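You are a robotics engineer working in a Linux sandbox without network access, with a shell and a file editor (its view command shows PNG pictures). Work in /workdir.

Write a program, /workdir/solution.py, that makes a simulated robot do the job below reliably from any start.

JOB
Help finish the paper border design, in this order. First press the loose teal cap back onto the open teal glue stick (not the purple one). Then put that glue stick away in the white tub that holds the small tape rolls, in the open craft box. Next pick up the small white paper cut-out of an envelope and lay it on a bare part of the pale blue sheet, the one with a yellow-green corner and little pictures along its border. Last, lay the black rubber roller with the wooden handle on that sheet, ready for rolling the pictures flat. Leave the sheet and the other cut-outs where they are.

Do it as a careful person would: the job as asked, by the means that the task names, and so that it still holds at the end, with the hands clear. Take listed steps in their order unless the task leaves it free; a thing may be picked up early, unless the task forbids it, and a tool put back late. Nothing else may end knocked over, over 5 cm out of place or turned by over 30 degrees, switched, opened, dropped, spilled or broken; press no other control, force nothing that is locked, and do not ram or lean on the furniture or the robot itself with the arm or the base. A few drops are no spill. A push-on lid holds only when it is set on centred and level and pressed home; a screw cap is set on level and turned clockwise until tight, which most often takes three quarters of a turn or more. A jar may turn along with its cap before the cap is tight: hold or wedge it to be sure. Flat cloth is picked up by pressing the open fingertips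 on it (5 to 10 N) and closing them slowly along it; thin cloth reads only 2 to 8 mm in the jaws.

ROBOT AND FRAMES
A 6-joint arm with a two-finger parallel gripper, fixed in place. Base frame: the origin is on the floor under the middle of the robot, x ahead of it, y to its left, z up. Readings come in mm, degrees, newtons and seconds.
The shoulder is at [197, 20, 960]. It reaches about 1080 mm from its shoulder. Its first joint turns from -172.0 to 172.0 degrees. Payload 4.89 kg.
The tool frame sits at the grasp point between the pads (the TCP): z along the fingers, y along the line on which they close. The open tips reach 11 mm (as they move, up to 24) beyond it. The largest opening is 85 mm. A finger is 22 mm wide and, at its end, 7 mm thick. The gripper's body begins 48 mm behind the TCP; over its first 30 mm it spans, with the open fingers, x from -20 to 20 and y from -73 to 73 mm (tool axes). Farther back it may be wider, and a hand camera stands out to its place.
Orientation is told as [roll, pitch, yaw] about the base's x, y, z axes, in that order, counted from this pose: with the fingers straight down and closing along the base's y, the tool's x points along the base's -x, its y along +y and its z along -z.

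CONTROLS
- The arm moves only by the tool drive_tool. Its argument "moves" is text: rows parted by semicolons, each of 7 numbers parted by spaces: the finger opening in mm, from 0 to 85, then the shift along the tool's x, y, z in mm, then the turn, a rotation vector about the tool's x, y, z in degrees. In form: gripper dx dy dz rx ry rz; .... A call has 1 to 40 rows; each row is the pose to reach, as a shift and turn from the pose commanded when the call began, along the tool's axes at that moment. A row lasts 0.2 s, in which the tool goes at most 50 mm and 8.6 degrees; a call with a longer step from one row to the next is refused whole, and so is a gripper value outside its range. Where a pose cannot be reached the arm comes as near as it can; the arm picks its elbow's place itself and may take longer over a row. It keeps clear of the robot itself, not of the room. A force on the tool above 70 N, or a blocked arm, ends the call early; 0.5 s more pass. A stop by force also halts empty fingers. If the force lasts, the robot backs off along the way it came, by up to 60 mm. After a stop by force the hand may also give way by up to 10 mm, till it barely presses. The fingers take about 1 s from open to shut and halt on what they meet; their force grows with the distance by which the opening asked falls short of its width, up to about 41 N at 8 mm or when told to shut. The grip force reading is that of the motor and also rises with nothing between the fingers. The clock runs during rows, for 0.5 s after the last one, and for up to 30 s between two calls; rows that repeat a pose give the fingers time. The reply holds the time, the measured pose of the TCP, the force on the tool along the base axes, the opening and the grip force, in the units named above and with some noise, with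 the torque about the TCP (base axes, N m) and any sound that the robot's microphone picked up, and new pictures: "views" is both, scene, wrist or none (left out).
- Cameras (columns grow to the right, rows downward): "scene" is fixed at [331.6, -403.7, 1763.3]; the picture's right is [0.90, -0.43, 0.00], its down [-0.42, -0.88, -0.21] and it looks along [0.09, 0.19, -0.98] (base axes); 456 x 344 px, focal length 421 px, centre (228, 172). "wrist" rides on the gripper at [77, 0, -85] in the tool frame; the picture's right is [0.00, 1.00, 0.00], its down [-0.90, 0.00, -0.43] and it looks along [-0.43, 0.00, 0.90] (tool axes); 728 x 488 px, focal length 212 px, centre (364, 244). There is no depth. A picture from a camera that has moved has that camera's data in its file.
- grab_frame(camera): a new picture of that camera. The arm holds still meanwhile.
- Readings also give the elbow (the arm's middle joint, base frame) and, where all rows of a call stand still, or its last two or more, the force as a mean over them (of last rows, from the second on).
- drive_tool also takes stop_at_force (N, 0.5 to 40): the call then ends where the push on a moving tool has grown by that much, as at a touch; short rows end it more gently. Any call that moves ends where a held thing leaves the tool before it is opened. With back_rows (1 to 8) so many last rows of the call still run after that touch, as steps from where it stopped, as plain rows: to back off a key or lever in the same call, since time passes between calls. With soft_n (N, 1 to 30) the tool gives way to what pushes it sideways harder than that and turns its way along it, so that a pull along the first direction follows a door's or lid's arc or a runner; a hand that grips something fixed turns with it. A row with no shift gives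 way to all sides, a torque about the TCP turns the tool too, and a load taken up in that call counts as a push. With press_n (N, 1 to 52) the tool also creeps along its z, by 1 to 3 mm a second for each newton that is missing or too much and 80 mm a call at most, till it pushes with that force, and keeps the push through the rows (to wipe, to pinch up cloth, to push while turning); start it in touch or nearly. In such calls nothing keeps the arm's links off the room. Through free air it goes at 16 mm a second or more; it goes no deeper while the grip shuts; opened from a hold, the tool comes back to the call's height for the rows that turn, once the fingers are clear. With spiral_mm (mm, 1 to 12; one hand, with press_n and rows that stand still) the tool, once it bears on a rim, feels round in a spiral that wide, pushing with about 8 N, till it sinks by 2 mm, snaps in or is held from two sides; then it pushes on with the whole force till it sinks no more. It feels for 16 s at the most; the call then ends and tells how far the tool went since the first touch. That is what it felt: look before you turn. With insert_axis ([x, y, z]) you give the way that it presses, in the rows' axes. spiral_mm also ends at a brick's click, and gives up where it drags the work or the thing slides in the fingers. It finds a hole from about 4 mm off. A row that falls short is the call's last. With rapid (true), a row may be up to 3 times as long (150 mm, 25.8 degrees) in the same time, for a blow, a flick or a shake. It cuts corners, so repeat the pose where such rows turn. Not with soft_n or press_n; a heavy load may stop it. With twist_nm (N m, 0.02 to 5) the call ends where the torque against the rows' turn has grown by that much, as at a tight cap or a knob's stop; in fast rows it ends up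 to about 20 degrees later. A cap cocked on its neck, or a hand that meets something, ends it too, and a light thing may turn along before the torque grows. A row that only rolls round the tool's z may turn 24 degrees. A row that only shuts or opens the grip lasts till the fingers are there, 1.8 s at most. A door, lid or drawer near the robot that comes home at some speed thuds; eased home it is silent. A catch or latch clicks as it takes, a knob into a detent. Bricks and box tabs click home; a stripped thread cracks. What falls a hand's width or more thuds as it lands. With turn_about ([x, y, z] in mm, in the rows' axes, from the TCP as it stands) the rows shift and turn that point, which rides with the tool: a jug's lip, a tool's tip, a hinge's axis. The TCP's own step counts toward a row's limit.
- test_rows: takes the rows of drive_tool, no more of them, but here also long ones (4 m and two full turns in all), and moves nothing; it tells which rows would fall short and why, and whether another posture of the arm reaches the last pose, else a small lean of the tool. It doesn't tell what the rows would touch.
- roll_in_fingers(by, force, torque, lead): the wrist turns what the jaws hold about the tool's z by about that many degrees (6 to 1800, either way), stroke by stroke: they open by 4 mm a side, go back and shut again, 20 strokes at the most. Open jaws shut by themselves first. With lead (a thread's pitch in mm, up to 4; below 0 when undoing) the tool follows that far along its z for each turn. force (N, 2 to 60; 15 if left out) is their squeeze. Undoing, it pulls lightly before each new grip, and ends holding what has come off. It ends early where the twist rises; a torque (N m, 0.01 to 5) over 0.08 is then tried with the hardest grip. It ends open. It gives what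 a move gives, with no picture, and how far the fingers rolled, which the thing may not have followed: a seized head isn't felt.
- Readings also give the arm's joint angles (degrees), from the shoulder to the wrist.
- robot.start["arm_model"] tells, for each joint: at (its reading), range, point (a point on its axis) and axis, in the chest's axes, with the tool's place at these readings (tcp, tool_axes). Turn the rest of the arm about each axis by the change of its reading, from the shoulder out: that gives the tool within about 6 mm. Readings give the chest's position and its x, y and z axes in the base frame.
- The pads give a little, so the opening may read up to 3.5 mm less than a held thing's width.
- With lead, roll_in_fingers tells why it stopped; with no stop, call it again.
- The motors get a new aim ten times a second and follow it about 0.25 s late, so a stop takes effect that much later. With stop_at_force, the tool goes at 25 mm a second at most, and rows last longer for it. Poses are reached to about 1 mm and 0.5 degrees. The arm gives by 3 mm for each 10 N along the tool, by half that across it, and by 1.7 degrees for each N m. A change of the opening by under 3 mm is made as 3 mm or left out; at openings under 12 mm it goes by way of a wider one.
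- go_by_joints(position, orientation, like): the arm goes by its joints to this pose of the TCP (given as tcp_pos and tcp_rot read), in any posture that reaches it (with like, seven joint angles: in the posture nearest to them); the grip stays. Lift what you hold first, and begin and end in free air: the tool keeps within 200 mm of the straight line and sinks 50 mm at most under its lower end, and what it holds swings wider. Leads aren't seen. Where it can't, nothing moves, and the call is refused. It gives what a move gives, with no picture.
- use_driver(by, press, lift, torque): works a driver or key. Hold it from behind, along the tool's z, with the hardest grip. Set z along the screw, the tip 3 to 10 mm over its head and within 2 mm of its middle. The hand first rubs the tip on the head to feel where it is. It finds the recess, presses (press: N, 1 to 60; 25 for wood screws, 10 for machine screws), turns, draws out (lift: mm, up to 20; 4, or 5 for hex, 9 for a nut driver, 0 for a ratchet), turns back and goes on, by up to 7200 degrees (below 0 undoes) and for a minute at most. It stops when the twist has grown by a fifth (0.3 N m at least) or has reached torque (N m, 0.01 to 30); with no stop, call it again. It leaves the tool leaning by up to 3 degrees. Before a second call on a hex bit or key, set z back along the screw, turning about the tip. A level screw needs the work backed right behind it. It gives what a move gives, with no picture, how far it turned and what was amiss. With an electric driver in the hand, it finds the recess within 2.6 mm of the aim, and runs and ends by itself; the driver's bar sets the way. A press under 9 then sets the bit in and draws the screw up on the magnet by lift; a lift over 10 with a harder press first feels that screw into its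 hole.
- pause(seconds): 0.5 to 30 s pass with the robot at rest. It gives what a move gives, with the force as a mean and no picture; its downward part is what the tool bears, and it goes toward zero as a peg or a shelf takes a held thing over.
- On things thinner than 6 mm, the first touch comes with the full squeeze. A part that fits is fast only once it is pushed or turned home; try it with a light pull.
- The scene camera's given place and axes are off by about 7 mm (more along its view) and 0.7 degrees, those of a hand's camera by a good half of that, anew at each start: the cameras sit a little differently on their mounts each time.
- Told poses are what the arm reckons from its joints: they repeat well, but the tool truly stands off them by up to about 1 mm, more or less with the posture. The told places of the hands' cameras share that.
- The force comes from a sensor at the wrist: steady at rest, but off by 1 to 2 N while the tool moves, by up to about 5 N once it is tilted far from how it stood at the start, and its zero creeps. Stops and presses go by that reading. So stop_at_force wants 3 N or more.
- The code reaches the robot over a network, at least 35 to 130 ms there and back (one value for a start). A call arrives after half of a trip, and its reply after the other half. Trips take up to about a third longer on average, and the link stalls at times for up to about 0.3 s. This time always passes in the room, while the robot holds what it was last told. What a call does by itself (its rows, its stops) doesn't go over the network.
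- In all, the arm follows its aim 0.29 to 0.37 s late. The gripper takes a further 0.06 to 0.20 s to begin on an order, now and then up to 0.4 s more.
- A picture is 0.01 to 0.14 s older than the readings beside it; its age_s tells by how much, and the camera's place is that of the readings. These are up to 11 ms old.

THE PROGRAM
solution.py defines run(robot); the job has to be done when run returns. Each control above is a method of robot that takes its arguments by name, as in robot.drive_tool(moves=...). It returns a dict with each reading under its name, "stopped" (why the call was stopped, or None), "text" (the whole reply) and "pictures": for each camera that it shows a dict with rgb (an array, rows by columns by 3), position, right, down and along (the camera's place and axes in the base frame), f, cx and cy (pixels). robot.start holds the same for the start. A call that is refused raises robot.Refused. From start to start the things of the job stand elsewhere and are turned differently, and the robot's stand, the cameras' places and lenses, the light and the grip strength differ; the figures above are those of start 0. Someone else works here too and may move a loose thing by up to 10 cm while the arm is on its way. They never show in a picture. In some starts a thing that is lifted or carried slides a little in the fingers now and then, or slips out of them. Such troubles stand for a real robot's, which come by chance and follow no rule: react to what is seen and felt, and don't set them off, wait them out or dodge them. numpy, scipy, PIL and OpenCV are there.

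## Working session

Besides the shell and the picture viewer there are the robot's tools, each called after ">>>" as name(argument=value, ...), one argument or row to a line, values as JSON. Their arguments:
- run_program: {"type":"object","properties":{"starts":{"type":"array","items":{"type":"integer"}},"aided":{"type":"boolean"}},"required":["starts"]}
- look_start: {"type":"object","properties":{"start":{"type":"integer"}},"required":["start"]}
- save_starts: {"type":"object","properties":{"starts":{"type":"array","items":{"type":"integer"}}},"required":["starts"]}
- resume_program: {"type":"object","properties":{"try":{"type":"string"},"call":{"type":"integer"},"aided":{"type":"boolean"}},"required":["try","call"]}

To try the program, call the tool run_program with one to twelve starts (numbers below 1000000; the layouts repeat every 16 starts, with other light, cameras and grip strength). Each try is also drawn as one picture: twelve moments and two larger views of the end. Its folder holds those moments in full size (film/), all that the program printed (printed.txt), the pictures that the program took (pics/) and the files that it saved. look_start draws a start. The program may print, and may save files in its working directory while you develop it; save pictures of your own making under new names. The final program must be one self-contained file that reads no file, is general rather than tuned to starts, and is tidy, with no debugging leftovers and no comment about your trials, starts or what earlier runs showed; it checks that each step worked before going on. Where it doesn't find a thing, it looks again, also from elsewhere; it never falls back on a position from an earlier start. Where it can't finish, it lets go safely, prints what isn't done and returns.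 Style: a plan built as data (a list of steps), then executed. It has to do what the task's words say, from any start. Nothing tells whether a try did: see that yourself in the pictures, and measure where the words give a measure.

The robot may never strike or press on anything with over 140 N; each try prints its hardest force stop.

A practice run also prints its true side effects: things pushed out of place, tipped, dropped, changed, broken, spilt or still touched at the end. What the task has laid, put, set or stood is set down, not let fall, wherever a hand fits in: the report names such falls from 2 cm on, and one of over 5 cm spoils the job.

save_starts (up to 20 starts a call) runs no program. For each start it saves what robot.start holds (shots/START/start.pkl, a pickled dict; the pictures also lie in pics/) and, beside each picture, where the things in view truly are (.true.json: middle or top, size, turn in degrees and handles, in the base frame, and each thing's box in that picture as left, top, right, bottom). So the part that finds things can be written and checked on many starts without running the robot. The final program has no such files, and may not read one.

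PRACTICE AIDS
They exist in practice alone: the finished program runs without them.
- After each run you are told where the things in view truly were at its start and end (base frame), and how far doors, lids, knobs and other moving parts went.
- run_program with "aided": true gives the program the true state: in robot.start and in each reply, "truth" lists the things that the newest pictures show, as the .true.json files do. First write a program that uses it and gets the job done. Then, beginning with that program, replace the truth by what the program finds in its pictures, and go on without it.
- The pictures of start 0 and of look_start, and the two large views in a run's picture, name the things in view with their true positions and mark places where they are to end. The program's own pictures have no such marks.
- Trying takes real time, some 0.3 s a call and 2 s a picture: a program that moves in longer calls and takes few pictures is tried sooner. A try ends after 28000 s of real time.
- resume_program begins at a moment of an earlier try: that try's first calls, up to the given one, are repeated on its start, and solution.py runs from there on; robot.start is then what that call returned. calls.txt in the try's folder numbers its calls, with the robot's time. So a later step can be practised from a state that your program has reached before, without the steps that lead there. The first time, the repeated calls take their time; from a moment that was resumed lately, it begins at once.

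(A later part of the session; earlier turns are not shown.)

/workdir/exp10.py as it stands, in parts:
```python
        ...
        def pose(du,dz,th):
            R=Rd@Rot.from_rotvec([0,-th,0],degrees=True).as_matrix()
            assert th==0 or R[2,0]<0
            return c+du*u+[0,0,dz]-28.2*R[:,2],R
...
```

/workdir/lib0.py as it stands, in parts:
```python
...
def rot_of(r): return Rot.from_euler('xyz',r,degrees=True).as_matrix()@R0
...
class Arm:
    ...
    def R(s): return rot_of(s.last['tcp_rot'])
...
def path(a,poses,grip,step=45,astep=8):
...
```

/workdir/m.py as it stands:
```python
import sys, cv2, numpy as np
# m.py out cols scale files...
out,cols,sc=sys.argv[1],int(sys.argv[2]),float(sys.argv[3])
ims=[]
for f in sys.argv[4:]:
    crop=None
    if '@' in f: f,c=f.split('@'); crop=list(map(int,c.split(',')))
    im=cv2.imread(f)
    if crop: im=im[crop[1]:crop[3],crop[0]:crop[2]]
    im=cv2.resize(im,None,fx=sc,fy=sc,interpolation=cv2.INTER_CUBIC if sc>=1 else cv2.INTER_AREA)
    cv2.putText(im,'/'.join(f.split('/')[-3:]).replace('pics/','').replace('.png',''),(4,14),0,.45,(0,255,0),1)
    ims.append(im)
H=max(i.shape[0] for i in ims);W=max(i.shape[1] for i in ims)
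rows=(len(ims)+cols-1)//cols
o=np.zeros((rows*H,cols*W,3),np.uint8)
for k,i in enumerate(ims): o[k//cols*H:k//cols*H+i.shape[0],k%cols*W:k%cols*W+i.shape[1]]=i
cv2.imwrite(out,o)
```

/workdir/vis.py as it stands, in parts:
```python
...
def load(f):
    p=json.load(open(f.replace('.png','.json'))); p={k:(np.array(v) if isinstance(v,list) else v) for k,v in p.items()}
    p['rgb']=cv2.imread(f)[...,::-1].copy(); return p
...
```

View /workdir/v/a.png

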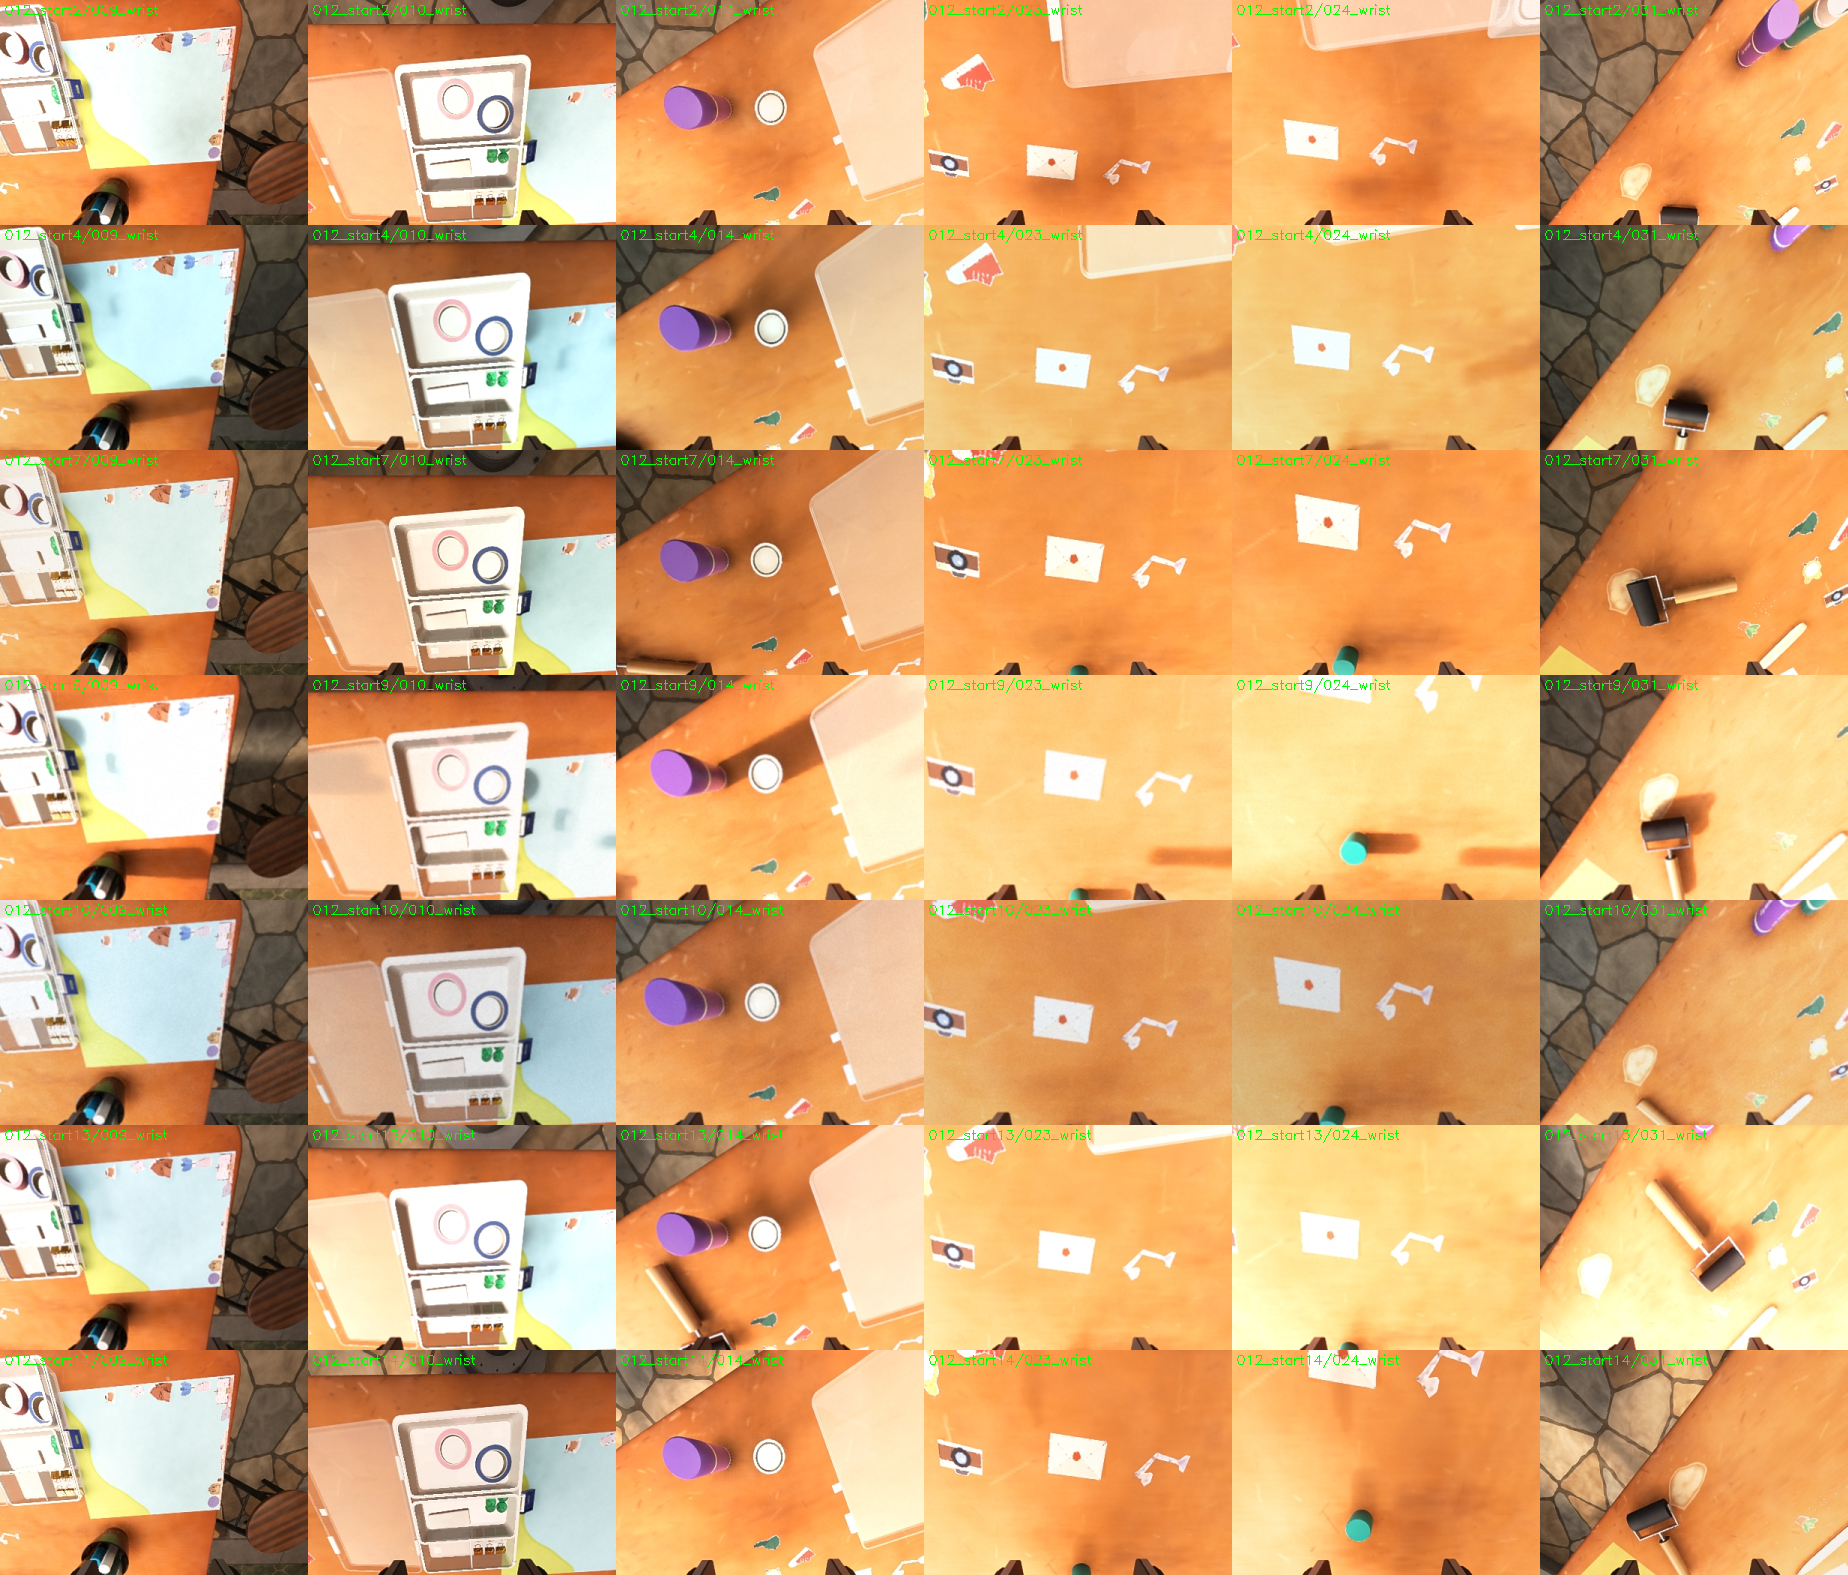

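```bash
cd /workdir; cat exp7.py | head -60; python3 - <<'E'
import pickle,numpy as np,sys
sys.path.insert(0,'.')
from lib0 import *
for i in range(16):
    s=pickle.load(open(f'shots/{i}/start.pkl','rb')); w=s['pictures']['wrist']; R=rot_of(s['tcp_rot'])
    print(i,s['tcp_pos'],s['tcp_rot'],s['chest position'][2],w['f'],np.round(R.T@(w['position']-np.array(s['tcp_pos'])),0),np.round(R.T@w['along'],2),w['rgb'].shape, np.round(s['pictures']['scene']['position']))
E
```

```text
E_='envelope cut-out'
def run(robot):
    a=Arm(robot); a.grip=0
    T=np.array([590,150,750.])
    R=side(-45,38); z=R[:,2]
    a.move(T-24*z+[0,0,200],R);a.show();print(a.last['joint angles'])
    a.move(T-24*z+[0,0,40],R,views='both');a.show();print(a.last['joint angles']);tr(a,E_)
    a.move(T-24*z+[0,0,12],R,step=4,stop_at_force=3,views='wrist');a.show();tr(a,E_)
    a.jaws(12,3,views='wrist');a.show();tr(a,E_)
    h=z*[1,1,0];h/=np.linalg.norm(h)
    a.move(a.p-12*h,step=4,views='wrist');a.show();tr(a,E_)
    a.move(a.p-25*h,step=6,views='wrist');a.show();tr(a,E_)
    a.move(a.p+[0,0,-20],step=3,stop_at_force=3);a.show('floor')
    a.move(a.p+[0,0,60],views='wrist');a.show();tr(a,E_)
    a.save()
0 [263.9, -473.6, 1102.9] [0.0, 0.0, 0.0] 960.0 212.4 [ 75.   0. -83.] [-0.43  0.    0.9 ] (488, 728, 3) [ 332. -404. 1763.]
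1 [344.6, -341.1, 1081.3] [0.0, -0.1, 0.0] 959.9 212.4 [ 77.   2. -83.] [-0.43  0.    0.9 ] (488, 728, 3) [ 702. -465. 1763.]
2 [504.0, -237.7, 1022.2] [-0.2, -0.1, 0.0] 960.1 212.4 [ 76.  -2. -83.] [-0.43  0.    0.9 ] (488, 728, 3) [ 920. -394. 1814.]
3 [284.7, -466.2, 1017.4] [0.0, 0.0, 0.0] 960.0 212.4 [ 76.   1. -83.] [-0.43 -0.    0.9 ] (488, 728, 3) [ 538.  -28. 1770.]
4 [506.8, -265.0, 1053.3] [0.0, 0.0, 0.1] 959.9 212.4 [ 75.   0. -84.] [-0.43 -0.    0.9 ] (488, 728, 3) [ 838. -468. 2188.]
5 [418.2, -114.2, 1055.6] [0.0, 0.0, -0.2] 960.1 212.4 [ 79.   0. -84.] [-0.43 -0.    0.9 ] (488, 728, 3) [ 623. -436. 1842.]
6 [555.1, -77.1, 1103.4] [0.0, 0.0, 0.1] 960.1 212.4 [ 76.   1. -84.] [-0.43 -0.    0.9 ] (488, 728, 3) [ 386. -500. 1754.]
7 [567.3, 78.1, 1091.8] [0.0, 0.0, 0.0] 960.0 212.4 [ 76.  -0. -84.] [-0.43  0.    0.9 ] (488, 728, 3) [ 275. -236. 1766.]
8 [613.6, -147.2, 1096.2] [0.0, 0.1, 0.0] 960.0 212.4 [ 75.  -1. -83.] [-0.43  0.    0.9 ] (488, 728, 3) [ 558. -458. 1850.]
9 [191.2, -507.4, 1055.9] [0.1, 0.0, -0.1] 960.2 212.4 [ 78.  -1. -83.] [-0.43 -0.    0.9 ] (488, 728, 3) [ 549. -303. 1864.]
10 [404.3, -292.3, 1077.2] [0.0, 0.0, 0.0] 960.0 212.4 [ 75.   0. -84.] [-0.43 -0.    0.9 ] (488, 728, 3) [ 690. -544. 1846.]
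11 [429.5, -341.8, 1017.2] [0.0, 0.0, 0.0] 960.1 212.4 [ 75.   1. -83.] [-0.43  0.    0.9 ] (488, 728, 3) [ 565. -681. 1798.]
12 [201.3, -522.7, 1089.2] [0.0, 0.0, 0.0] 960.0 212.4 [ 78.   2. -83.] [-0.43  0.    0.9 ] (488, 728, 3) [ 615. -289. 1836.]
13 [369.5, -234.0, 1021.8] [-0.1, 0.0, -0.1] 959.9 212.4 [ 78.  -0. -83.] [-0.43  0.    0.9 ] (488, 728, 3) [ 769.  -80. 1745.]
14 [501.4, -338.9, 1089.4] [0.0, 0.0, 0.0] 960.1 212.4 [ 77.  -2. -83.] [-0.43 -0.    0.9 ] (488, 728, 3) [ 686. -488. 1865.]
15 [606.8, -4.9, 1105.8] [0.0, 0.0, 0.0] 960.1 212.4 [ 75.  -0. -83.] [-0.43  0.    0.9 ] (488, 728, 3) [ 239. -343. 1763.]
```

```bash
cd /workdir; cat runs/005_start0/calls.txt | cut -c1-150 | head -30; ls runs/005_start0/pics runs/002_start0/pics runs/011_start0/pics | tr '\n' ' '
```

```text
1 3.9 s drive_tool
2 5.4 s drive_tool
3 6.5 s drive_tool
4 8.8 s drive_tool
5 10.3 s drive_tool
6 13.0 s drive_tool
7 14.1 s drive_tool
8 15.1 s drive_tool
9 17.7 s drive_tool
10 19.5 s drive_tool
11 21.2 s drive_tool
12 22.9 s drive_tool
13 25.2 s drive_tool
14 26.3 s drive_tool
15 28.6 s drive_tool
16 29.7 s drive_tool
17 30.9 s drive_tool
18 31.9 s drive_tool
19 34.0 s drive_tool
20 35.4 s drive_tool
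21 39.0 s drive_tool
22 40.1 s drive_tool
23 44.1 s drive_tool
24 45.6 s drive_tool
25 46.9 s drive_tool
runs/002_start0/pics: 000_scene.json 000_scene.png 000_wrist.json 000_wrist.png 001_scene.json 001_scene.png 001_wrist.json 001_wrist.png 002_wrist.json 002_wrist.png 003_wrist.json 003_wrist.png 004_wrist.json 004_wrist.png 006_wrist.json 006_wrist.png 009_wrist.json 009_wrist.png 010_wrist.json 010_wrist.png 011_wrist.json 011_wrist.png 013_wrist.json 013_wrist.png 016_wrist.json 016_wrist.png 017_wrist.json 017_wrist.png 018_wrist.json 018_wrist.png 020_wrist.json 020_wrist.png 024_wrist.json 024_wrist.png 026_wrist.json 026_wrist.png 028_scene.json 028_scene.png 028_wrist.json 028_wrist.png  runs/005_start0/pics: 000_scene.json 000_scene.png 000_wrist.json 000_wrist.png 005_wrist.json 005_wrist.png 010_wrist.json 010_wrist.png 011_wrist.json 011_wrist.png 019_wrist.json 019_wrist.png 020_wrist.json 020_wrist.png 024_wrist.json 024_wrist.png 028_wrist.json 028_wrist.png 031_wrist.json 031_wrist.png 032_wrist.json 032_wrist.png  runs/011_start0/pics: 012_wrist.json 012_wrist.png 013_wrist.json 013_wrist.png 016_wrist.json 016_wrist.png 018_wrist.json 018_wrist.png 021_wrist.json 021_wrist.png 023_wrist.json 023_wrist.png 026_wrist.json 026_wrist.png 028_wrist.json 028_wrist.png 031_wrist.json 031_wrist.png 033_wrist.json 033_wrist.png 036_wrist.json 036_wrist.png 038_wrist.json 038_wrist.png 041_wrist.json 041_wrist.png 043_wrist.json 043_wrist.png 
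```

```bash
mkdir -p /workdir/src; cd /workdir; cat > src/a_base.py <<'E'
"""Cap the teal glue stick, put it in the tape tub, lay the envelope and the roller on the sheet.

Lengths are in mm and angles in degrees, in the robot's base frame.  All places come from the
wrist camera; the constants describe only the robot and the sizes of the things.
"""
import heapq
import itertools
from collections import namedtuple
from functools import cached_property

import cv2
import numpy as np
from scipy import ndimage
from scipy.optimize import least_squares, minimize
from scipy.spatial.transform import Rotation

# The robot.
FIRST_AXIS = np.array([60.0, 0.0])
WRIST_OFFSET = 134.0      # sideways offset of the wrist from the plane of the arm
UPRIGHT_REACH = 880.0     # distance from the first axis up to which the tool can point straight down
WRIST_RANGE = 168.0
CAMERA = np.array([77.0, 0.0, -85.0])
TIP = 24.0                # reach of the fingertips beyond the TCP with the jaws nearly shut
WIDE = 85.0
UP = np.array([0.0, 0.0, 1.0])

# The things.
CAP_RADIUS, CAP_HEIGHT = 13.0, 28.0
STICK_RADIUS, STICK_HEIGHT, CAPPED_HEIGHT = 12.5, 80.0, 96.0
TUB_LENGTH, TUB_WIDTH, TUB_RIM, TUB_FLOOR = 123.0, 73.0, 50.0, 7.0
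ROLL_RADIUS, ROLL_TOP = 21.0, 22.0
ENVELOPE_LENGTH, ENVELOPE_WIDTH = 52.0, 34.0
DRUM_RADIUS, DRUM_LENGTH = 16.0, 58.0
HANDLE_RADIUS, HANDLE_START, HANDLE_END = 9.0, 50.0, 148.0    # measured from the drum's axis


class Trouble(Exception):
    """An action did not give the result that it should have."""


# ---------------------------------------------------------------- geometry

def heading(angle):
    """Horizontal unit vector at that angle from the x axis."""
    return np.array([np.cos(np.radians(angle)), np.sin(np.radians(angle)), 0.0])


def angle_of(vector):
    return float(np.degrees(np.arctan2(vector[1], vector[0])))


def wrap(angle, period=360.0):
    return (angle + period / 2) % period - period / 2


def at_height(point, z):
    return np.array([point[0], point[1], z], float)


def apart(a, b):
    """Horizontal distance between two points."""
    return float(np.hypot(a[0] - b[0], a[1] - b[1]))


def tool_axes(angles):
    """The tool's axes, as columns, for [roll, pitch, yaw]."""
    return Rotation.from_euler('xyz', angles, degrees=True).as_matrix() * [-1.0, 1.0, -1.0]


def swing(point):
    """Angle of the first joint when the upright tool stands at that point."""
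    offset = np.asarray(point[:2]) - FIRST_AXIS
    return angle_of(offset) - np.degrees(np.arcsin(WRIST_OFFSET / max(np.linalg.norm(offset), 200.0)))


def outward(point):
    """Heading from the robot to the point."""
    return angle_of(np.asarray(point[:2]) - FIRST_AXIS)


def circle(centre, radius, axis=UP, count=32):
    """Points of a circle about an axis."""
    first = np.cross(axis, UP if abs(axis[2]) < 0.9 else [1.0, 0.0, 0.0])
    first /= np.linalg.norm(first)
    turn = np.linspace(0, 2 * np.pi, count, endpoint=False)[:, None]
    return centre + radius * (np.cos(turn) * first + np.sin(turn) * np.cross(axis, first))


def cylinder(start, axis, length, radius):
    """Points of both rims of a cylinder."""
    rim = circle(start, radius, axis)
    return np.vstack([rim, rim + length * axis])


def disc(radius):
    size = 2 * int(round(radius)) + 1
    return cv2.getStructuringElement(cv2.MORPH_ELLIPSE, (size, size))


def blur(image, sigma):
    return cv2.GaussianBlur(image.astype(np.float32), (0, 0), sigma)


def ramp(value, low, high):
    return np.clip((value - low) / (high - low), 0.0, 1.0).astype(np.float32)


def peaks(score, spacing, least, count):
    """Cells of the highest local maxima, best first."""
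    score = score.astype(np.float32)
    found = []
    while len(found) < count and score.max() > least:
        row, col = np.unravel_index(score.argmax(), score.shape)
        found.append((row, col))
        cv2.circle(score, (int(col), int(row)), int(spacing), float(least), -1)
    return found


class Grid:
    """A horizontal raster; rows run along x and columns along y."""

    def __init__(self, low, high, step):
        self.low, self.step = np.array(low[:2], float), float(step)
        self.shape = tuple(np.ceil((np.array(high[:2]) - self.low) / step).astype(int) + 1)

    @classmethod
    def around(cls, point, half, step):
        return cls(np.array(point[:2]) - half, np.array(point[:2]) + half, step)

    def points(self, z):
        cells = np.moveaxis(np.indices(self.shape), 0, -1)
        return np.dstack([self.place(cells), np.full(self.shape, z)])

    def place(self, cell):
        return self.low + self.step * np.asarray(cell, float)

    def cell(self, point):
        return (np.asarray(point, float)[..., :2] - self.low) / self.step

    def read(self, layer, points):
        """Values of a layer at points; outside the raster, those of its border."""
        cells = np.moveaxis(np.atleast_2d(self.cell(points)), -1, 0)
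        return ndimage.map_coordinates(layer.astype(np.float32), cells, order=1, mode='nearest')


# ---------------------------------------------------------------- pictures

class View:
    """A wrist picture.  `mount` is the shared correction (shift, turn) of the camera's told pose."""

    def __init__(self, reply, mount):
        picture = reply['pictures']['wrist']
        self.rgb = np.asarray(picture['rgb'], np.uint8)
        self.told_position = np.array(picture['position'], float)
        self.told_axes = np.array([picture[name] for name in ('right', 'down', 'along')], float).T
        self.focal = float(picture['f'])
        self.centre = np.array([picture['cx'], picture['cy']], float) - 0.5
        self.tcp, self.tool = np.array(reply['tcp_pos'], float), tool_axes(reply['tcp_rot'])
        self.mount = mount

    @property
    def position(self):
        return self.told_position + self.told_axes @ self.mount[:3]

    @property
    def axes(self):
        return self.told_axes @ Rotation.from_rotvec(self.mount[3:], degrees=True).as_matrix()

    def project(self, points):
        local = (np.asarray(points, float) - self.position) @ self.axes
        return self.centre + self.focal * local[..., :2] / np.maximum(local[..., 2:], 1e-3)

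    def locate(self, pixels, z):
        """The points at height z that those pixels show."""
        flat = (np.asarray(pixels, float) - self.centre) / self.focal
        rays = np.concatenate([flat, np.ones(flat.shape[:-1] + (1,))], -1) @ self.axes.T
        return self.position + rays * (z - self.position[2]) / np.minimum(rays[..., 2:], -1e-3)

    @cached_property
    def finger_row(self):
        """The first row of the picture that the fingers can reach."""
        return self.project(self.tcp + self.tool @ [16.0, 0.0, TIP])[1]

    def shows(self, points, slant=60.0):
        """Whether points are in the picture, clear of the fingers and not seen too slantwise."""
        pixels, ray = self.project(points), np.asarray(points, float) - self.position
        steep = np.hypot(ray[..., 0], ray[..., 1]) < -ray[..., 2] * np.tan(np.radians(slant))
        return (steep & (pixels[..., 0] > 1) & (pixels[..., 0] < self.rgb.shape[1] - 2)
                & (pixels[..., 1] > 1) & (pixels[..., 1] < self.finger_row))

    def sample(self, layer, points):
        """Values of a layer of this picture at an array (rows, columns, 3) of points."""
        return pick(layer, self.project(points))

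    @cached_property
    def channels(self):
        return np.moveaxis(blur(self.rgb, 0.6) + 4.0, -1, 0).copy()

    @cached_property
    def brightness(self):
        return np.log(self.channels.mean(0))

    @cached_property
    def pallor(self):
        """Blue over green: about 0.45 for the wooden top, about 1 for white, grey and blue."""
        _, green, blue = self.channels
        return np.minimum(blue / green, 1.1)

    @cached_property
    def coolness(self):
        """Green against red: negative for the top, zero for white and black, positive for teal."""
        red, green, _ = self.channels
        return (green - red) / (green + red)

    @cached_property
    def teal(self):
        _, green, blue = self.channels
        return ramp(self.coolness, 0.06, 0.2) * ramp(blue / green, 0.5, 0.65) * ramp(blue / green, 1.25, 1.1)

    @cached_property
    def wood(self):
        red, green, blue = self.channels
        return ramp(red / blue, 1.35, 1.7) * ramp(red / green, 0.98, 1.03) * ramp(red, 70, 120)


def pick(layer, pixels):
    pixels = np.asarray(pixels, np.float32)
    return cv2.remap(layer, pixels[..., 0], pixels[..., 1], cv2.INTER_LINEAR, borderMode=cv2.BORDER_REPLICATE)


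def overlay(views, layer, points, slant=60.0):
    """One layer of each view at those points, stacked; NaN where a view does not show them."""
    return np.array([np.where(view.shows(points, slant), view.sample(getattr(view, layer), points), np.nan)
                     for view in views], np.float32)


def ranked(stack, share, missing):
    """For each cell, the value at that share (0 lowest, 1 highest) among the views that show it."""
    count = np.isfinite(stack).sum(0)
    index = np.round(share * np.maximum(count - 1, 0)).astype(int)
    value = np.take_along_axis(np.sort(stack, 0), index[None], 0)[0]
    return np.where(count > 0, value, missing).astype(np.float32)


# ---------------------------------------------------------------- camera calibration

def texture(view, points, sigma):
    """Contrast-normalised detail of a view on a plane, and where it is valid."""
    plan = view.sample(view.channels[2], points)
    detail = blur(plan, sigma / 5) - blur(plan, sigma)
    return detail / (np.sqrt(blur(detail ** 2, 2 * sigma)) + 6.0), view.shows(points, 55.0)


def find_table_height(views):
    """The height of the plane on which the pictures agree best."""
    nadirs = np.array([view.position for view in views])
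    grid = Grid(nadirs.min(0) - 150, nadirs.max(0) + 250, 5.0)

    def agreement(z):
        plans = [texture(view, grid.points(z), 4.0) for view in views]
        pairs = [(a[seen_a & seen_b], b[seen_a & seen_b])
                 for (a, seen_a), (b, seen_b) in itertools.combinations(plans, 2)]
        a, b = (np.concatenate(side) for side in zip(*pairs))
        return a @ b / np.sqrt((a @ a) * (b @ b) + 1e3)

    lowest = min(view.tcp[2] for view in views)
    rough = max(np.arange(lowest - 480, lowest - 150, 8.0), key=agreement)
    return max(rough + np.arange(-6.0, 7.0, 2.0), key=agreement)


def match_patches(views, z, step=1.25, half=18, search=8):
    """Pixels (i, j, in view i, in view j) that show the same marks on the plane at height z."""
    nadirs = np.array([view.position for view in views])
    grid = Grid(nadirs.min(0) - 200, nadirs.max(0) + 250, step)
    points, plans = grid.points(z), []
    for view in views:
        detail, seen = texture(view, points, 6.0)
        room = cv2.erode(seen.astype(np.uint8), np.ones((2 * (half + search) + 1,) * 2), borderValue=0)
        plans.append((detail, room, cv2.cornerMinEigenVal(detail, 11)))
    matches = []
    for i, j in itertools.combinations(range(len(views)), 2):
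        (first, room_i, corners_i), (second, room_j, corners_j) = plans[i], plans[j]
        pairs = []
        for row, col in peaks(np.minimum(corners_i, corners_j) * (room_i & room_j), half, 0.002, 25):
            patch, area = (image[row - r:row + r + 1, col - r:col + r + 1]
                           for image, r in ((first, half), (second, half + search)))
            score = cv2.matchTemplate(area, patch, cv2.TM_CCOEFF_NORMED)
            r, c = np.unravel_index(score.argmax(), score.shape)
            if score[r, c] > 0.8 and 0 < min(r, c) and max(r, c) < 2 * search:
                shift = [r + vertex(*score[r - 1:r + 2, c]) - search, c + vertex(*score[r, c - 1:c + 2]) - search]
                pairs.append([at_height(grid.place(np.add((row, col), d)), z) for d in (0.0, shift)])
        if pairs:
            pairs = np.array(pairs)
            matches.append((i, j, views[i].project(pairs[:, 0]), views[j].project(pairs[:, 1])))
    return matches


def vertex(before, middle, after):
    """Offset of the top of the parabola through three values."""
    return 0.5 * (before - after) / np.minimum(before - 2 * middle + after, -1e-9)


def calibrate(views, mount, z, z_known):
    """Fit the mount, in place, so that marks on the table coincide in all views; give the table's height."""
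    spread = np.array([4.0, 4.0, 4.0, 0.6, 0.6, 0.6, 0.02 if z_known else 50.0])
    prior = np.append(np.zeros(6), z)
    for scale in (1.5, 0.4):
        matches = match_patches(views, z)

        def errors(values):
            mount[:] = values[:6]
            gaps = [(views[i].locate(a, values[6]) - views[j].locate(b, values[6]))[:, :2].ravel()
                    for i, j, a, b in matches]
            gaps = np.concatenate(gaps + [np.zeros(1)]) / scale
            return np.concatenate([np.sign(gaps) * np.sqrt(np.log1p(gaps ** 2)), (values - prior) / spread])

        best = least_squares(errors, np.append(mount, z), x_scale=[1, 1, 1, 0.2, 0.2, 0.2, 1]).x
        mount[:], z = best[:6], best[6]
    return z
E
cat > dev.py <<'E'
import pickle, numpy as np, cv2, glob, time, sys, types
def module():
    src=''.join(open(f).read()+'\n\n' for f in sorted(glob.glob('/workdir/src/[a-y]_*.py')))
    m=types.ModuleType('S'); open('/tmp/S.py','w').write(src); exec(compile(src,'/tmp/S.py','exec'),m.__dict__); return m
S=module()
STARTS=[1,2,4,7,9,10,13,14]
def things(l):
    t=l.get('truth') or []; return t['things'] if isinstance(t,dict) else t
def data(s,cal=True):
    L=pickle.load(open(f'/workdir/runs/012_start{s}/log.pkl','rb')); mount=np.zeros(6); V={}; T={}
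    for l in L:
        if l.get('pictures'): V.setdefault(l['tag'],[]).append(S.View(l,mount))
        if l['tag']=='touch': T['touch']=l
        for t in things(l): T.setdefault(t['name'],[]); T[t['name']]+=[t] if t not in T[t['name']] else []
    o=np.array(T['envelope cut-out'][0]['centre'])-[715,-304,750]; o[2]=0
    if cal: mount[:]=pickle.load(open('/workdir/v/mounts.pkl','rb'))[s]
    return V,T,o,mount
def show(out,ims,cols,sc=1):
    r=[]
    for im in ims:
        im=np.nan_to_num(np.asarray(im))
        if im.dtype!=np.uint8: im=np.clip(im*255,0,255).astype(np.uint8)
        if im.ndim==2: im=np.dstack([im]*3)
        r.append(cv2.resize(im,None,fx=sc,fy=sc,interpolation=cv2.INTER_CUBIC if sc>1 else cv2.INTER_AREA) if sc!=1 else im)
    H=max(i.shape[0] for i in r)+2;W=max(i.shape[1] for i in r)+2
    o=np.full((-(-len(r)//cols)*H,cols*W,3),90,np.uint8)
    for k,i in enumerate(r): o[k//cols*H:k//cols*H+i.shape[0],k%cols*W:k%cols*W+i.shape[1]]=i
    cv2.imwrite(out,o[...,::-1])
E
cat > t_cal.py <<'E'
from dev import *
np.set_printoptions(precision=2,suppress=True)
M={}
for s in STARTS:
    V,T,o,mount=data(s,False); t=time.time()
    z=S.find_table_height(V['survey']); t1=time.time()
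    z1=S.calibrate(V['survey']+V['cal'][:3],mount,z,False); t2=time.time(); m1=mount.copy()
    z2=S.calibrate(V['survey']+V['cal'][:3],mount,750.,True); m2=mount.copy()
    mt=S.match_patches(V['survey']+V['cal'][:3],750.)
    vs=V['survey']+V['cal'][:3]
    g=np.concatenate([np.linalg.norm(vs[i].locate(a,750)-vs[j].locate(b,750),axis=1) for i,j,a,b in mt])
    mount[:]=0; S.calibrate(V['cal'],mount,750.,True); m3=mount.copy()
    mount[:]=0; S.calibrate(V['survey']+V['cal'],mount,750.,True); M[s]=mount.copy()
    v=V['cal'][0]
    print(s,z,round(z1,1),'%.1f %.1f'%(t1-t,t2-t1),m2,len(g),np.median(g).round(2),'\n     cal only',m3,'all',M[s],'touch',T['touch']['tcp_pos'][2],T['touch']['force'][2], 'told',v.tool.T@(v.told_position-v.tcp),'true',v.tool.T@(v.position-v.tcp))
pickle.dump(M,open('v/mounts.pkl','wb'))
E
python3 t_cal.py
```

```text
1 741.5 743.7 1.0 2.7 [ -4.37   1.02 -12.03  -0.34   0.05  -0.06] 571 0.5 
     cal only [ -4.38   1.39 -11.18  -0.22   0.04  -0.07] all [ -4.5    1.08 -11.96  -0.32   0.07  -0.06] touch 773.1 0.8 told [ 77.54  -1.37 -83.1 ] true [ 81.74  -5.87 -94.35]
2 751.3 747.9 0.9 2.7 [-2.51  0.75 -3.    0.06  0.07  0.2 ] 502 0.43 
     cal only [-2.45  0.54 -2.46  0.02  0.04  0.27] all [-2.52  0.75 -2.99  0.06  0.07  0.2 ] touch 774.8 1.3 told [ 77.16   1.87 -83.4 ] true [ 77.78  -0.66 -86.43]
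4 754.8 747.8 0.9 2.5 [-2.3   2.66  2.19  0.39  0.17  0.38] 517 0.39 
     cal only [-1.91  2.32  2.22  0.3   0.08  0.36] all [-2.34  2.7   2.17  0.4   0.17  0.38] touch 772.8 0.6 told [ 78.35   0.07 -83.41] true [ 74.98  -2.27 -82.6 ]
7 748.7 749.1 1.1 2.7 [ 0.8  -1.71 -4.54 -0.15  0.23  0.39] 541 0.37 
     cal only [ 0.73 -1.23 -4.25 -0.03  0.23  0.49] all [ 0.8  -1.67 -4.54 -0.14  0.22  0.39] touch 774.0 0.6 told [ 77.57   0.88 -83.66] true [ 81.04   1.68 -87.03]
9 755.4000000000001 752.0 0.9 2.6 [0.82 3.65 3.08 0.39 0.2  0.49] 579 0.58 
     cal only [0.8  3.92 2.61 0.42 0.21 0.46] all [0.84 3.7  2.99 0.39 0.2  0.48] touch 773.6 1.3 told [ 74.78   0.4  -83.36] true [ 70.16   1.24 -82.24]
10 757.9000000000001 759.0 0.9 2.3 [ 3.56 -0.37  4.34 -0.37  0.39 -0.02] 457 0.44 
     cal only [ 3.81 -0.17  3.88 -0.34  0.35 -0.06] all [ 3.63 -0.31  4.33 -0.37  0.38 -0.02] touch 774.6 1.0 told [ 78.27   0.24 -83.58] true [ 76.69   3.88 -79.53]
13 752.7 746.6 1.2 2.4 [ 1.79 -0.21 -1.79  0.34 -0.29  0.1 ] 503 0.41 
     cal only [ 1.62 -0.22 -2.27  0.33 -0.26  0.11] all [ 1.83 -0.24 -1.8   0.33 -0.3   0.1 ] touch 775.0 1.1 told [ 75.32  -0.35 -83.61] true [ 76.32   1.49 -85.13]
14 749.0999999999999 748.3 0.9 2.5 [-0.76  1.49 -3.73  0.09 -0.01  0.53] 543 0.31 
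     cal only [-0.54  1.91 -3.91  0.19 -0.07  0.58] all [-0.76  1.56 -3.76  0.1  -0.01  0.53] touch 773.8 0.6 told [ 76.17   2.17 -83.07] true [ 76.38   1.41 -87.14]
```

```bash
cd /workdir; cat > t_cal2.py <<'E'
from dev import *
from scipy.optimize import least_squares
np.set_printoptions(precision=3,suppress=True)
for s in STARTS:
    V,T,o,mount=data(s); vs=V['survey']+V['cal']+V['env']+V['cap']+V['roller']
    mt=S.match_patches(vs,750.); m0=mount.copy()
    def und(px,q):
        d=(px-vs[0].centre)/212.4; r2=(d**2).sum(-1,keepdims=True)
        return vs[0].centre+212.4*d*(1+q[0]/100+q[1]/100*r2)+q[2:4]
    def err(v,k):
        mount[:]=v[:6]; q=np.zeros(4); q[:k]=v[6:]
        return np.concatenate([(vs[i].locate(und(a,q),750)-vs[j].locate(und(b,q),750))[:,:2].ravel() for i,j,a,b in mt])
    for k in (0,1,2,4):
        r=least_squares(err,np.append(m0,np.zeros(k)),args=(k,),loss='cauchy',f_scale=.4)
        print(s,k,r.x,'med %.3f'%np.median(np.abs(r.fun)),len(r.fun))
E
python3 t_cal2.py
```

```text
1 0 [ -4.439   1.182 -11.836  -0.302   0.058  -0.068] med 0.290 3490
1 1 [ -4.469   1.138 -11.563  -0.31    0.062  -0.067   0.108] med 0.286 3490
1 2 [ -4.477   1.13  -11.556  -0.311   0.064  -0.067   0.103   0.008] med 0.285 3490
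1 4 [ -4.558   1.136 -11.605  -0.319   0.048  -0.07    0.089   0.003   0.16
  -0.04 ] med 0.289 3490
2 0 [-2.469  0.763 -2.804  0.063  0.056  0.201] med 0.245 3208
2 1 [-2.56   0.711 -2.451  0.051  0.072  0.203  0.16 ] med 0.243 3208
2 2 [-2.605  0.673 -2.405  0.046  0.083  0.202  0.128  0.048] med 0.235 3208
2 4 [-2.649  0.669 -2.4    0.037  0.075  0.201  0.132  0.047  0.081 -0.035] med 0.234 3208
4 0 [-2.209  2.672  2.413  0.398  0.143  0.372] med 0.243 3172
4 1 [-2.198  2.681  2.36   0.4    0.141  0.372 -0.024] med 0.244 3172
4 2 [-2.131  2.725  2.28   0.407  0.127  0.369 -0.003 -0.049] med 0.247 3172
4 4 [-2.296  2.669  2.328  0.454  0.089  0.362  0.014 -0.096  0.345  0.207] med 0.239 3172
7 0 [ 0.821 -1.679 -4.63  -0.152  0.23   0.407] med 0.227 3556
7 1 [ 0.805 -1.703 -4.5   -0.157  0.232  0.408  0.055] med 0.224 3556
7 2 [ 0.837 -1.679 -4.529 -0.153  0.224  0.409  0.072 -0.029] med 0.223 3556
7 4 [ 0.963 -1.621 -4.6   -0.214  0.26   0.413  0.065  0.015 -0.29  -0.263] med 0.210 3556
9 0 [0.734 3.581 2.887 0.368 0.2   0.467] med 0.304 3180
9 1 [ 0.828  3.715  2.387  0.398  0.184  0.461 -0.226] med 0.294 3180
9 2 [ 0.916  3.812  2.165  0.411  0.16   0.473 -0.155 -0.154] med 0.291 3180
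9 4 [ 0.917  3.844  2.111  0.367  0.159  0.472 -0.152 -0.142  0.    -0.195] med 0.293 3180
10 0 [ 3.666 -0.294  4.42  -0.362  0.377 -0.029] med 0.235 2866
10 1 [ 3.706 -0.255  4.217 -0.353  0.371 -0.031 -0.092] med 0.235 2866
10 2 [ 3.746 -0.23   4.181 -0.35   0.361 -0.031 -0.068 -0.036] med 0.234 2866
10 4 [ 3.699 -0.277  4.271 -0.279  0.354 -0.032 -0.062 -0.063  0.078  0.309] med 0.226 2866
13 0 [ 1.961 -0.302 -1.663  0.322 -0.319  0.098] med 0.229 3546
13 1 [ 1.935 -0.327 -1.496  0.318 -0.315  0.099  0.068] med 0.226 3546
13 2 [ 1.937 -0.325 -1.497  0.318 -0.316  0.099  0.069 -0.002] med 0.225 3546
13 4 [ 1.964 -0.337 -1.464  0.34  -0.31   0.099  0.077 -0.008 -0.053  0.097] med 0.226 3546
14 0 [-0.701  1.568 -3.704  0.098 -0.021  0.532] med 0.214 2944
14 1 [-0.699  1.57  -3.715  0.099 -0.021  0.532 -0.005] med 0.213 2944
14 2 [-0.675  1.592 -3.751  0.102 -0.027  0.532  0.004 -0.021] med 0.213 2944
14 4 [-0.664  1.596 -3.755  0.096 -0.025  0.533  0.005 -0.018 -0.02  -0.025] med 0.214 2944
```

```bash
cd /workdir; cat > t_map.py <<'E'
from dev import *
ims=[]
for s in (1,9,13,14):
    V,T,o,mount=data(s); vs=V['survey']+V['cal'][:3]
    g=S.Grid(o[:2]+[330,-1020],o[:2]+[980,290],1.5); P=g.points(750.)
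    pal=S.overlay(vs,'pallor',P); wood=S.overlay(vs,'wood',P)
    ims+=[S.ranked(pal,0,0)/1.1,S.ranked(pal,.5,0)/1.1]
show('v/a.png',ims,2)
E
python3 t_map.py
```

```text
(no output)
```

View /workdir/v/a.png

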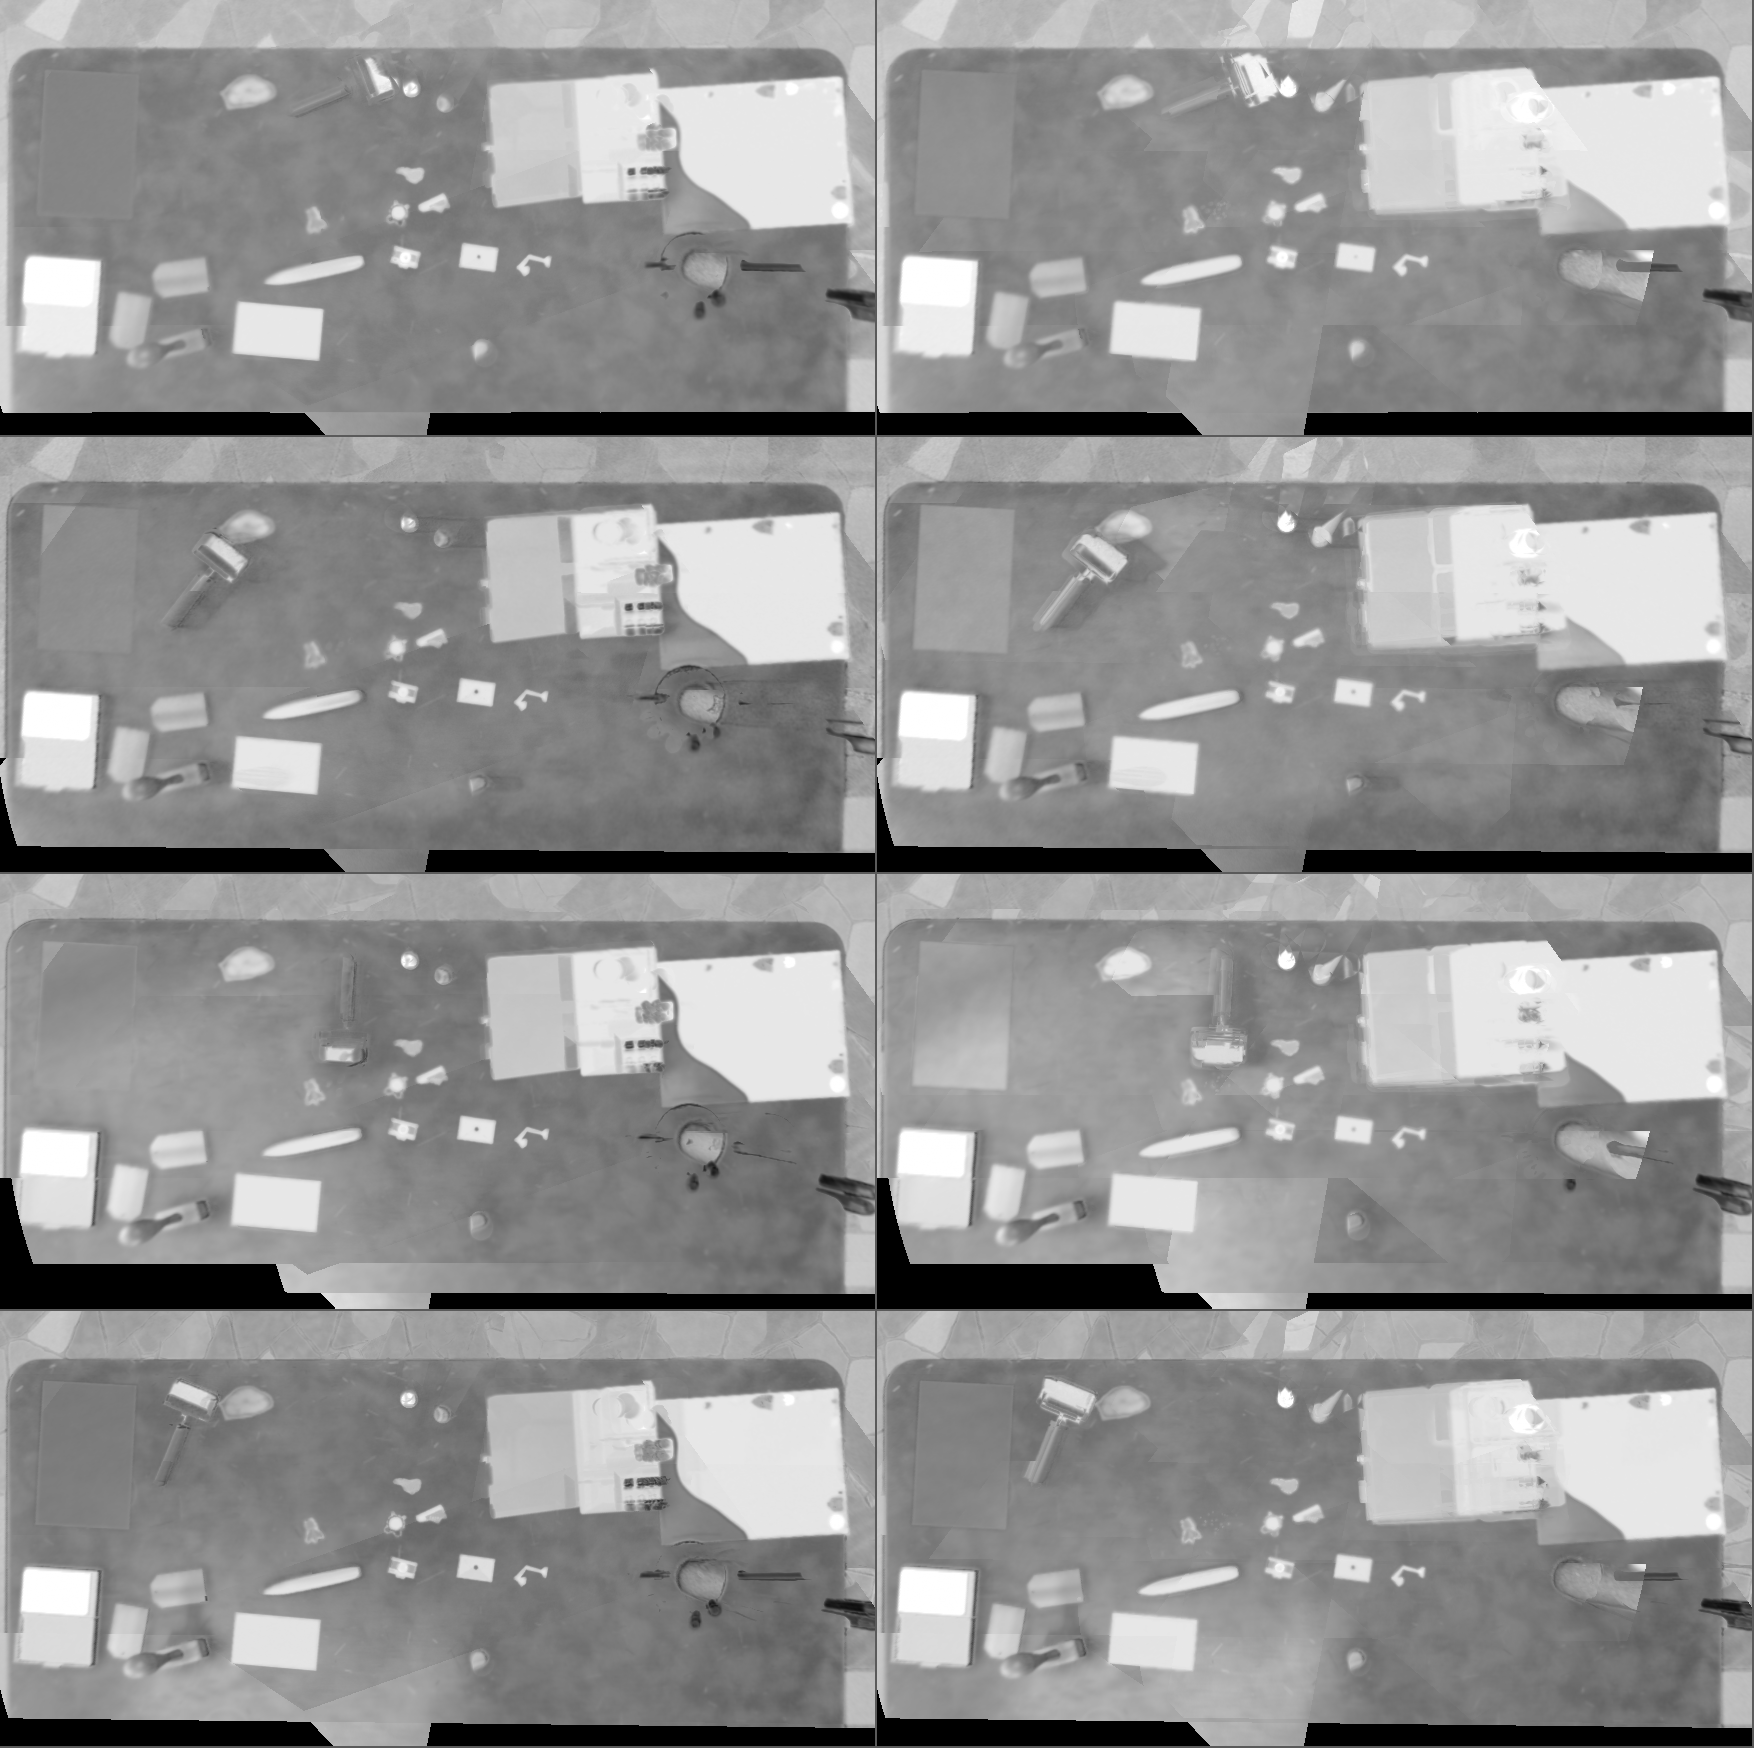

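```bash
cd /workdir; python3 m.py v/a.png 4 3.4 $(for f in 005_start0/pics/005 005_start0/pics/010 005_start0/pics/011 005_start0/pics/019 005_start0/pics/020 002_start0/pics/009 002_start0/pics/010 002_start0/pics/011 002_start0/pics/013 002_start0/pics/016 011_start0/pics/013 011_start0/pics/016; do echo runs/${f}_wrist.png@300,225,430,345; done)
```

```text
(no output)
```

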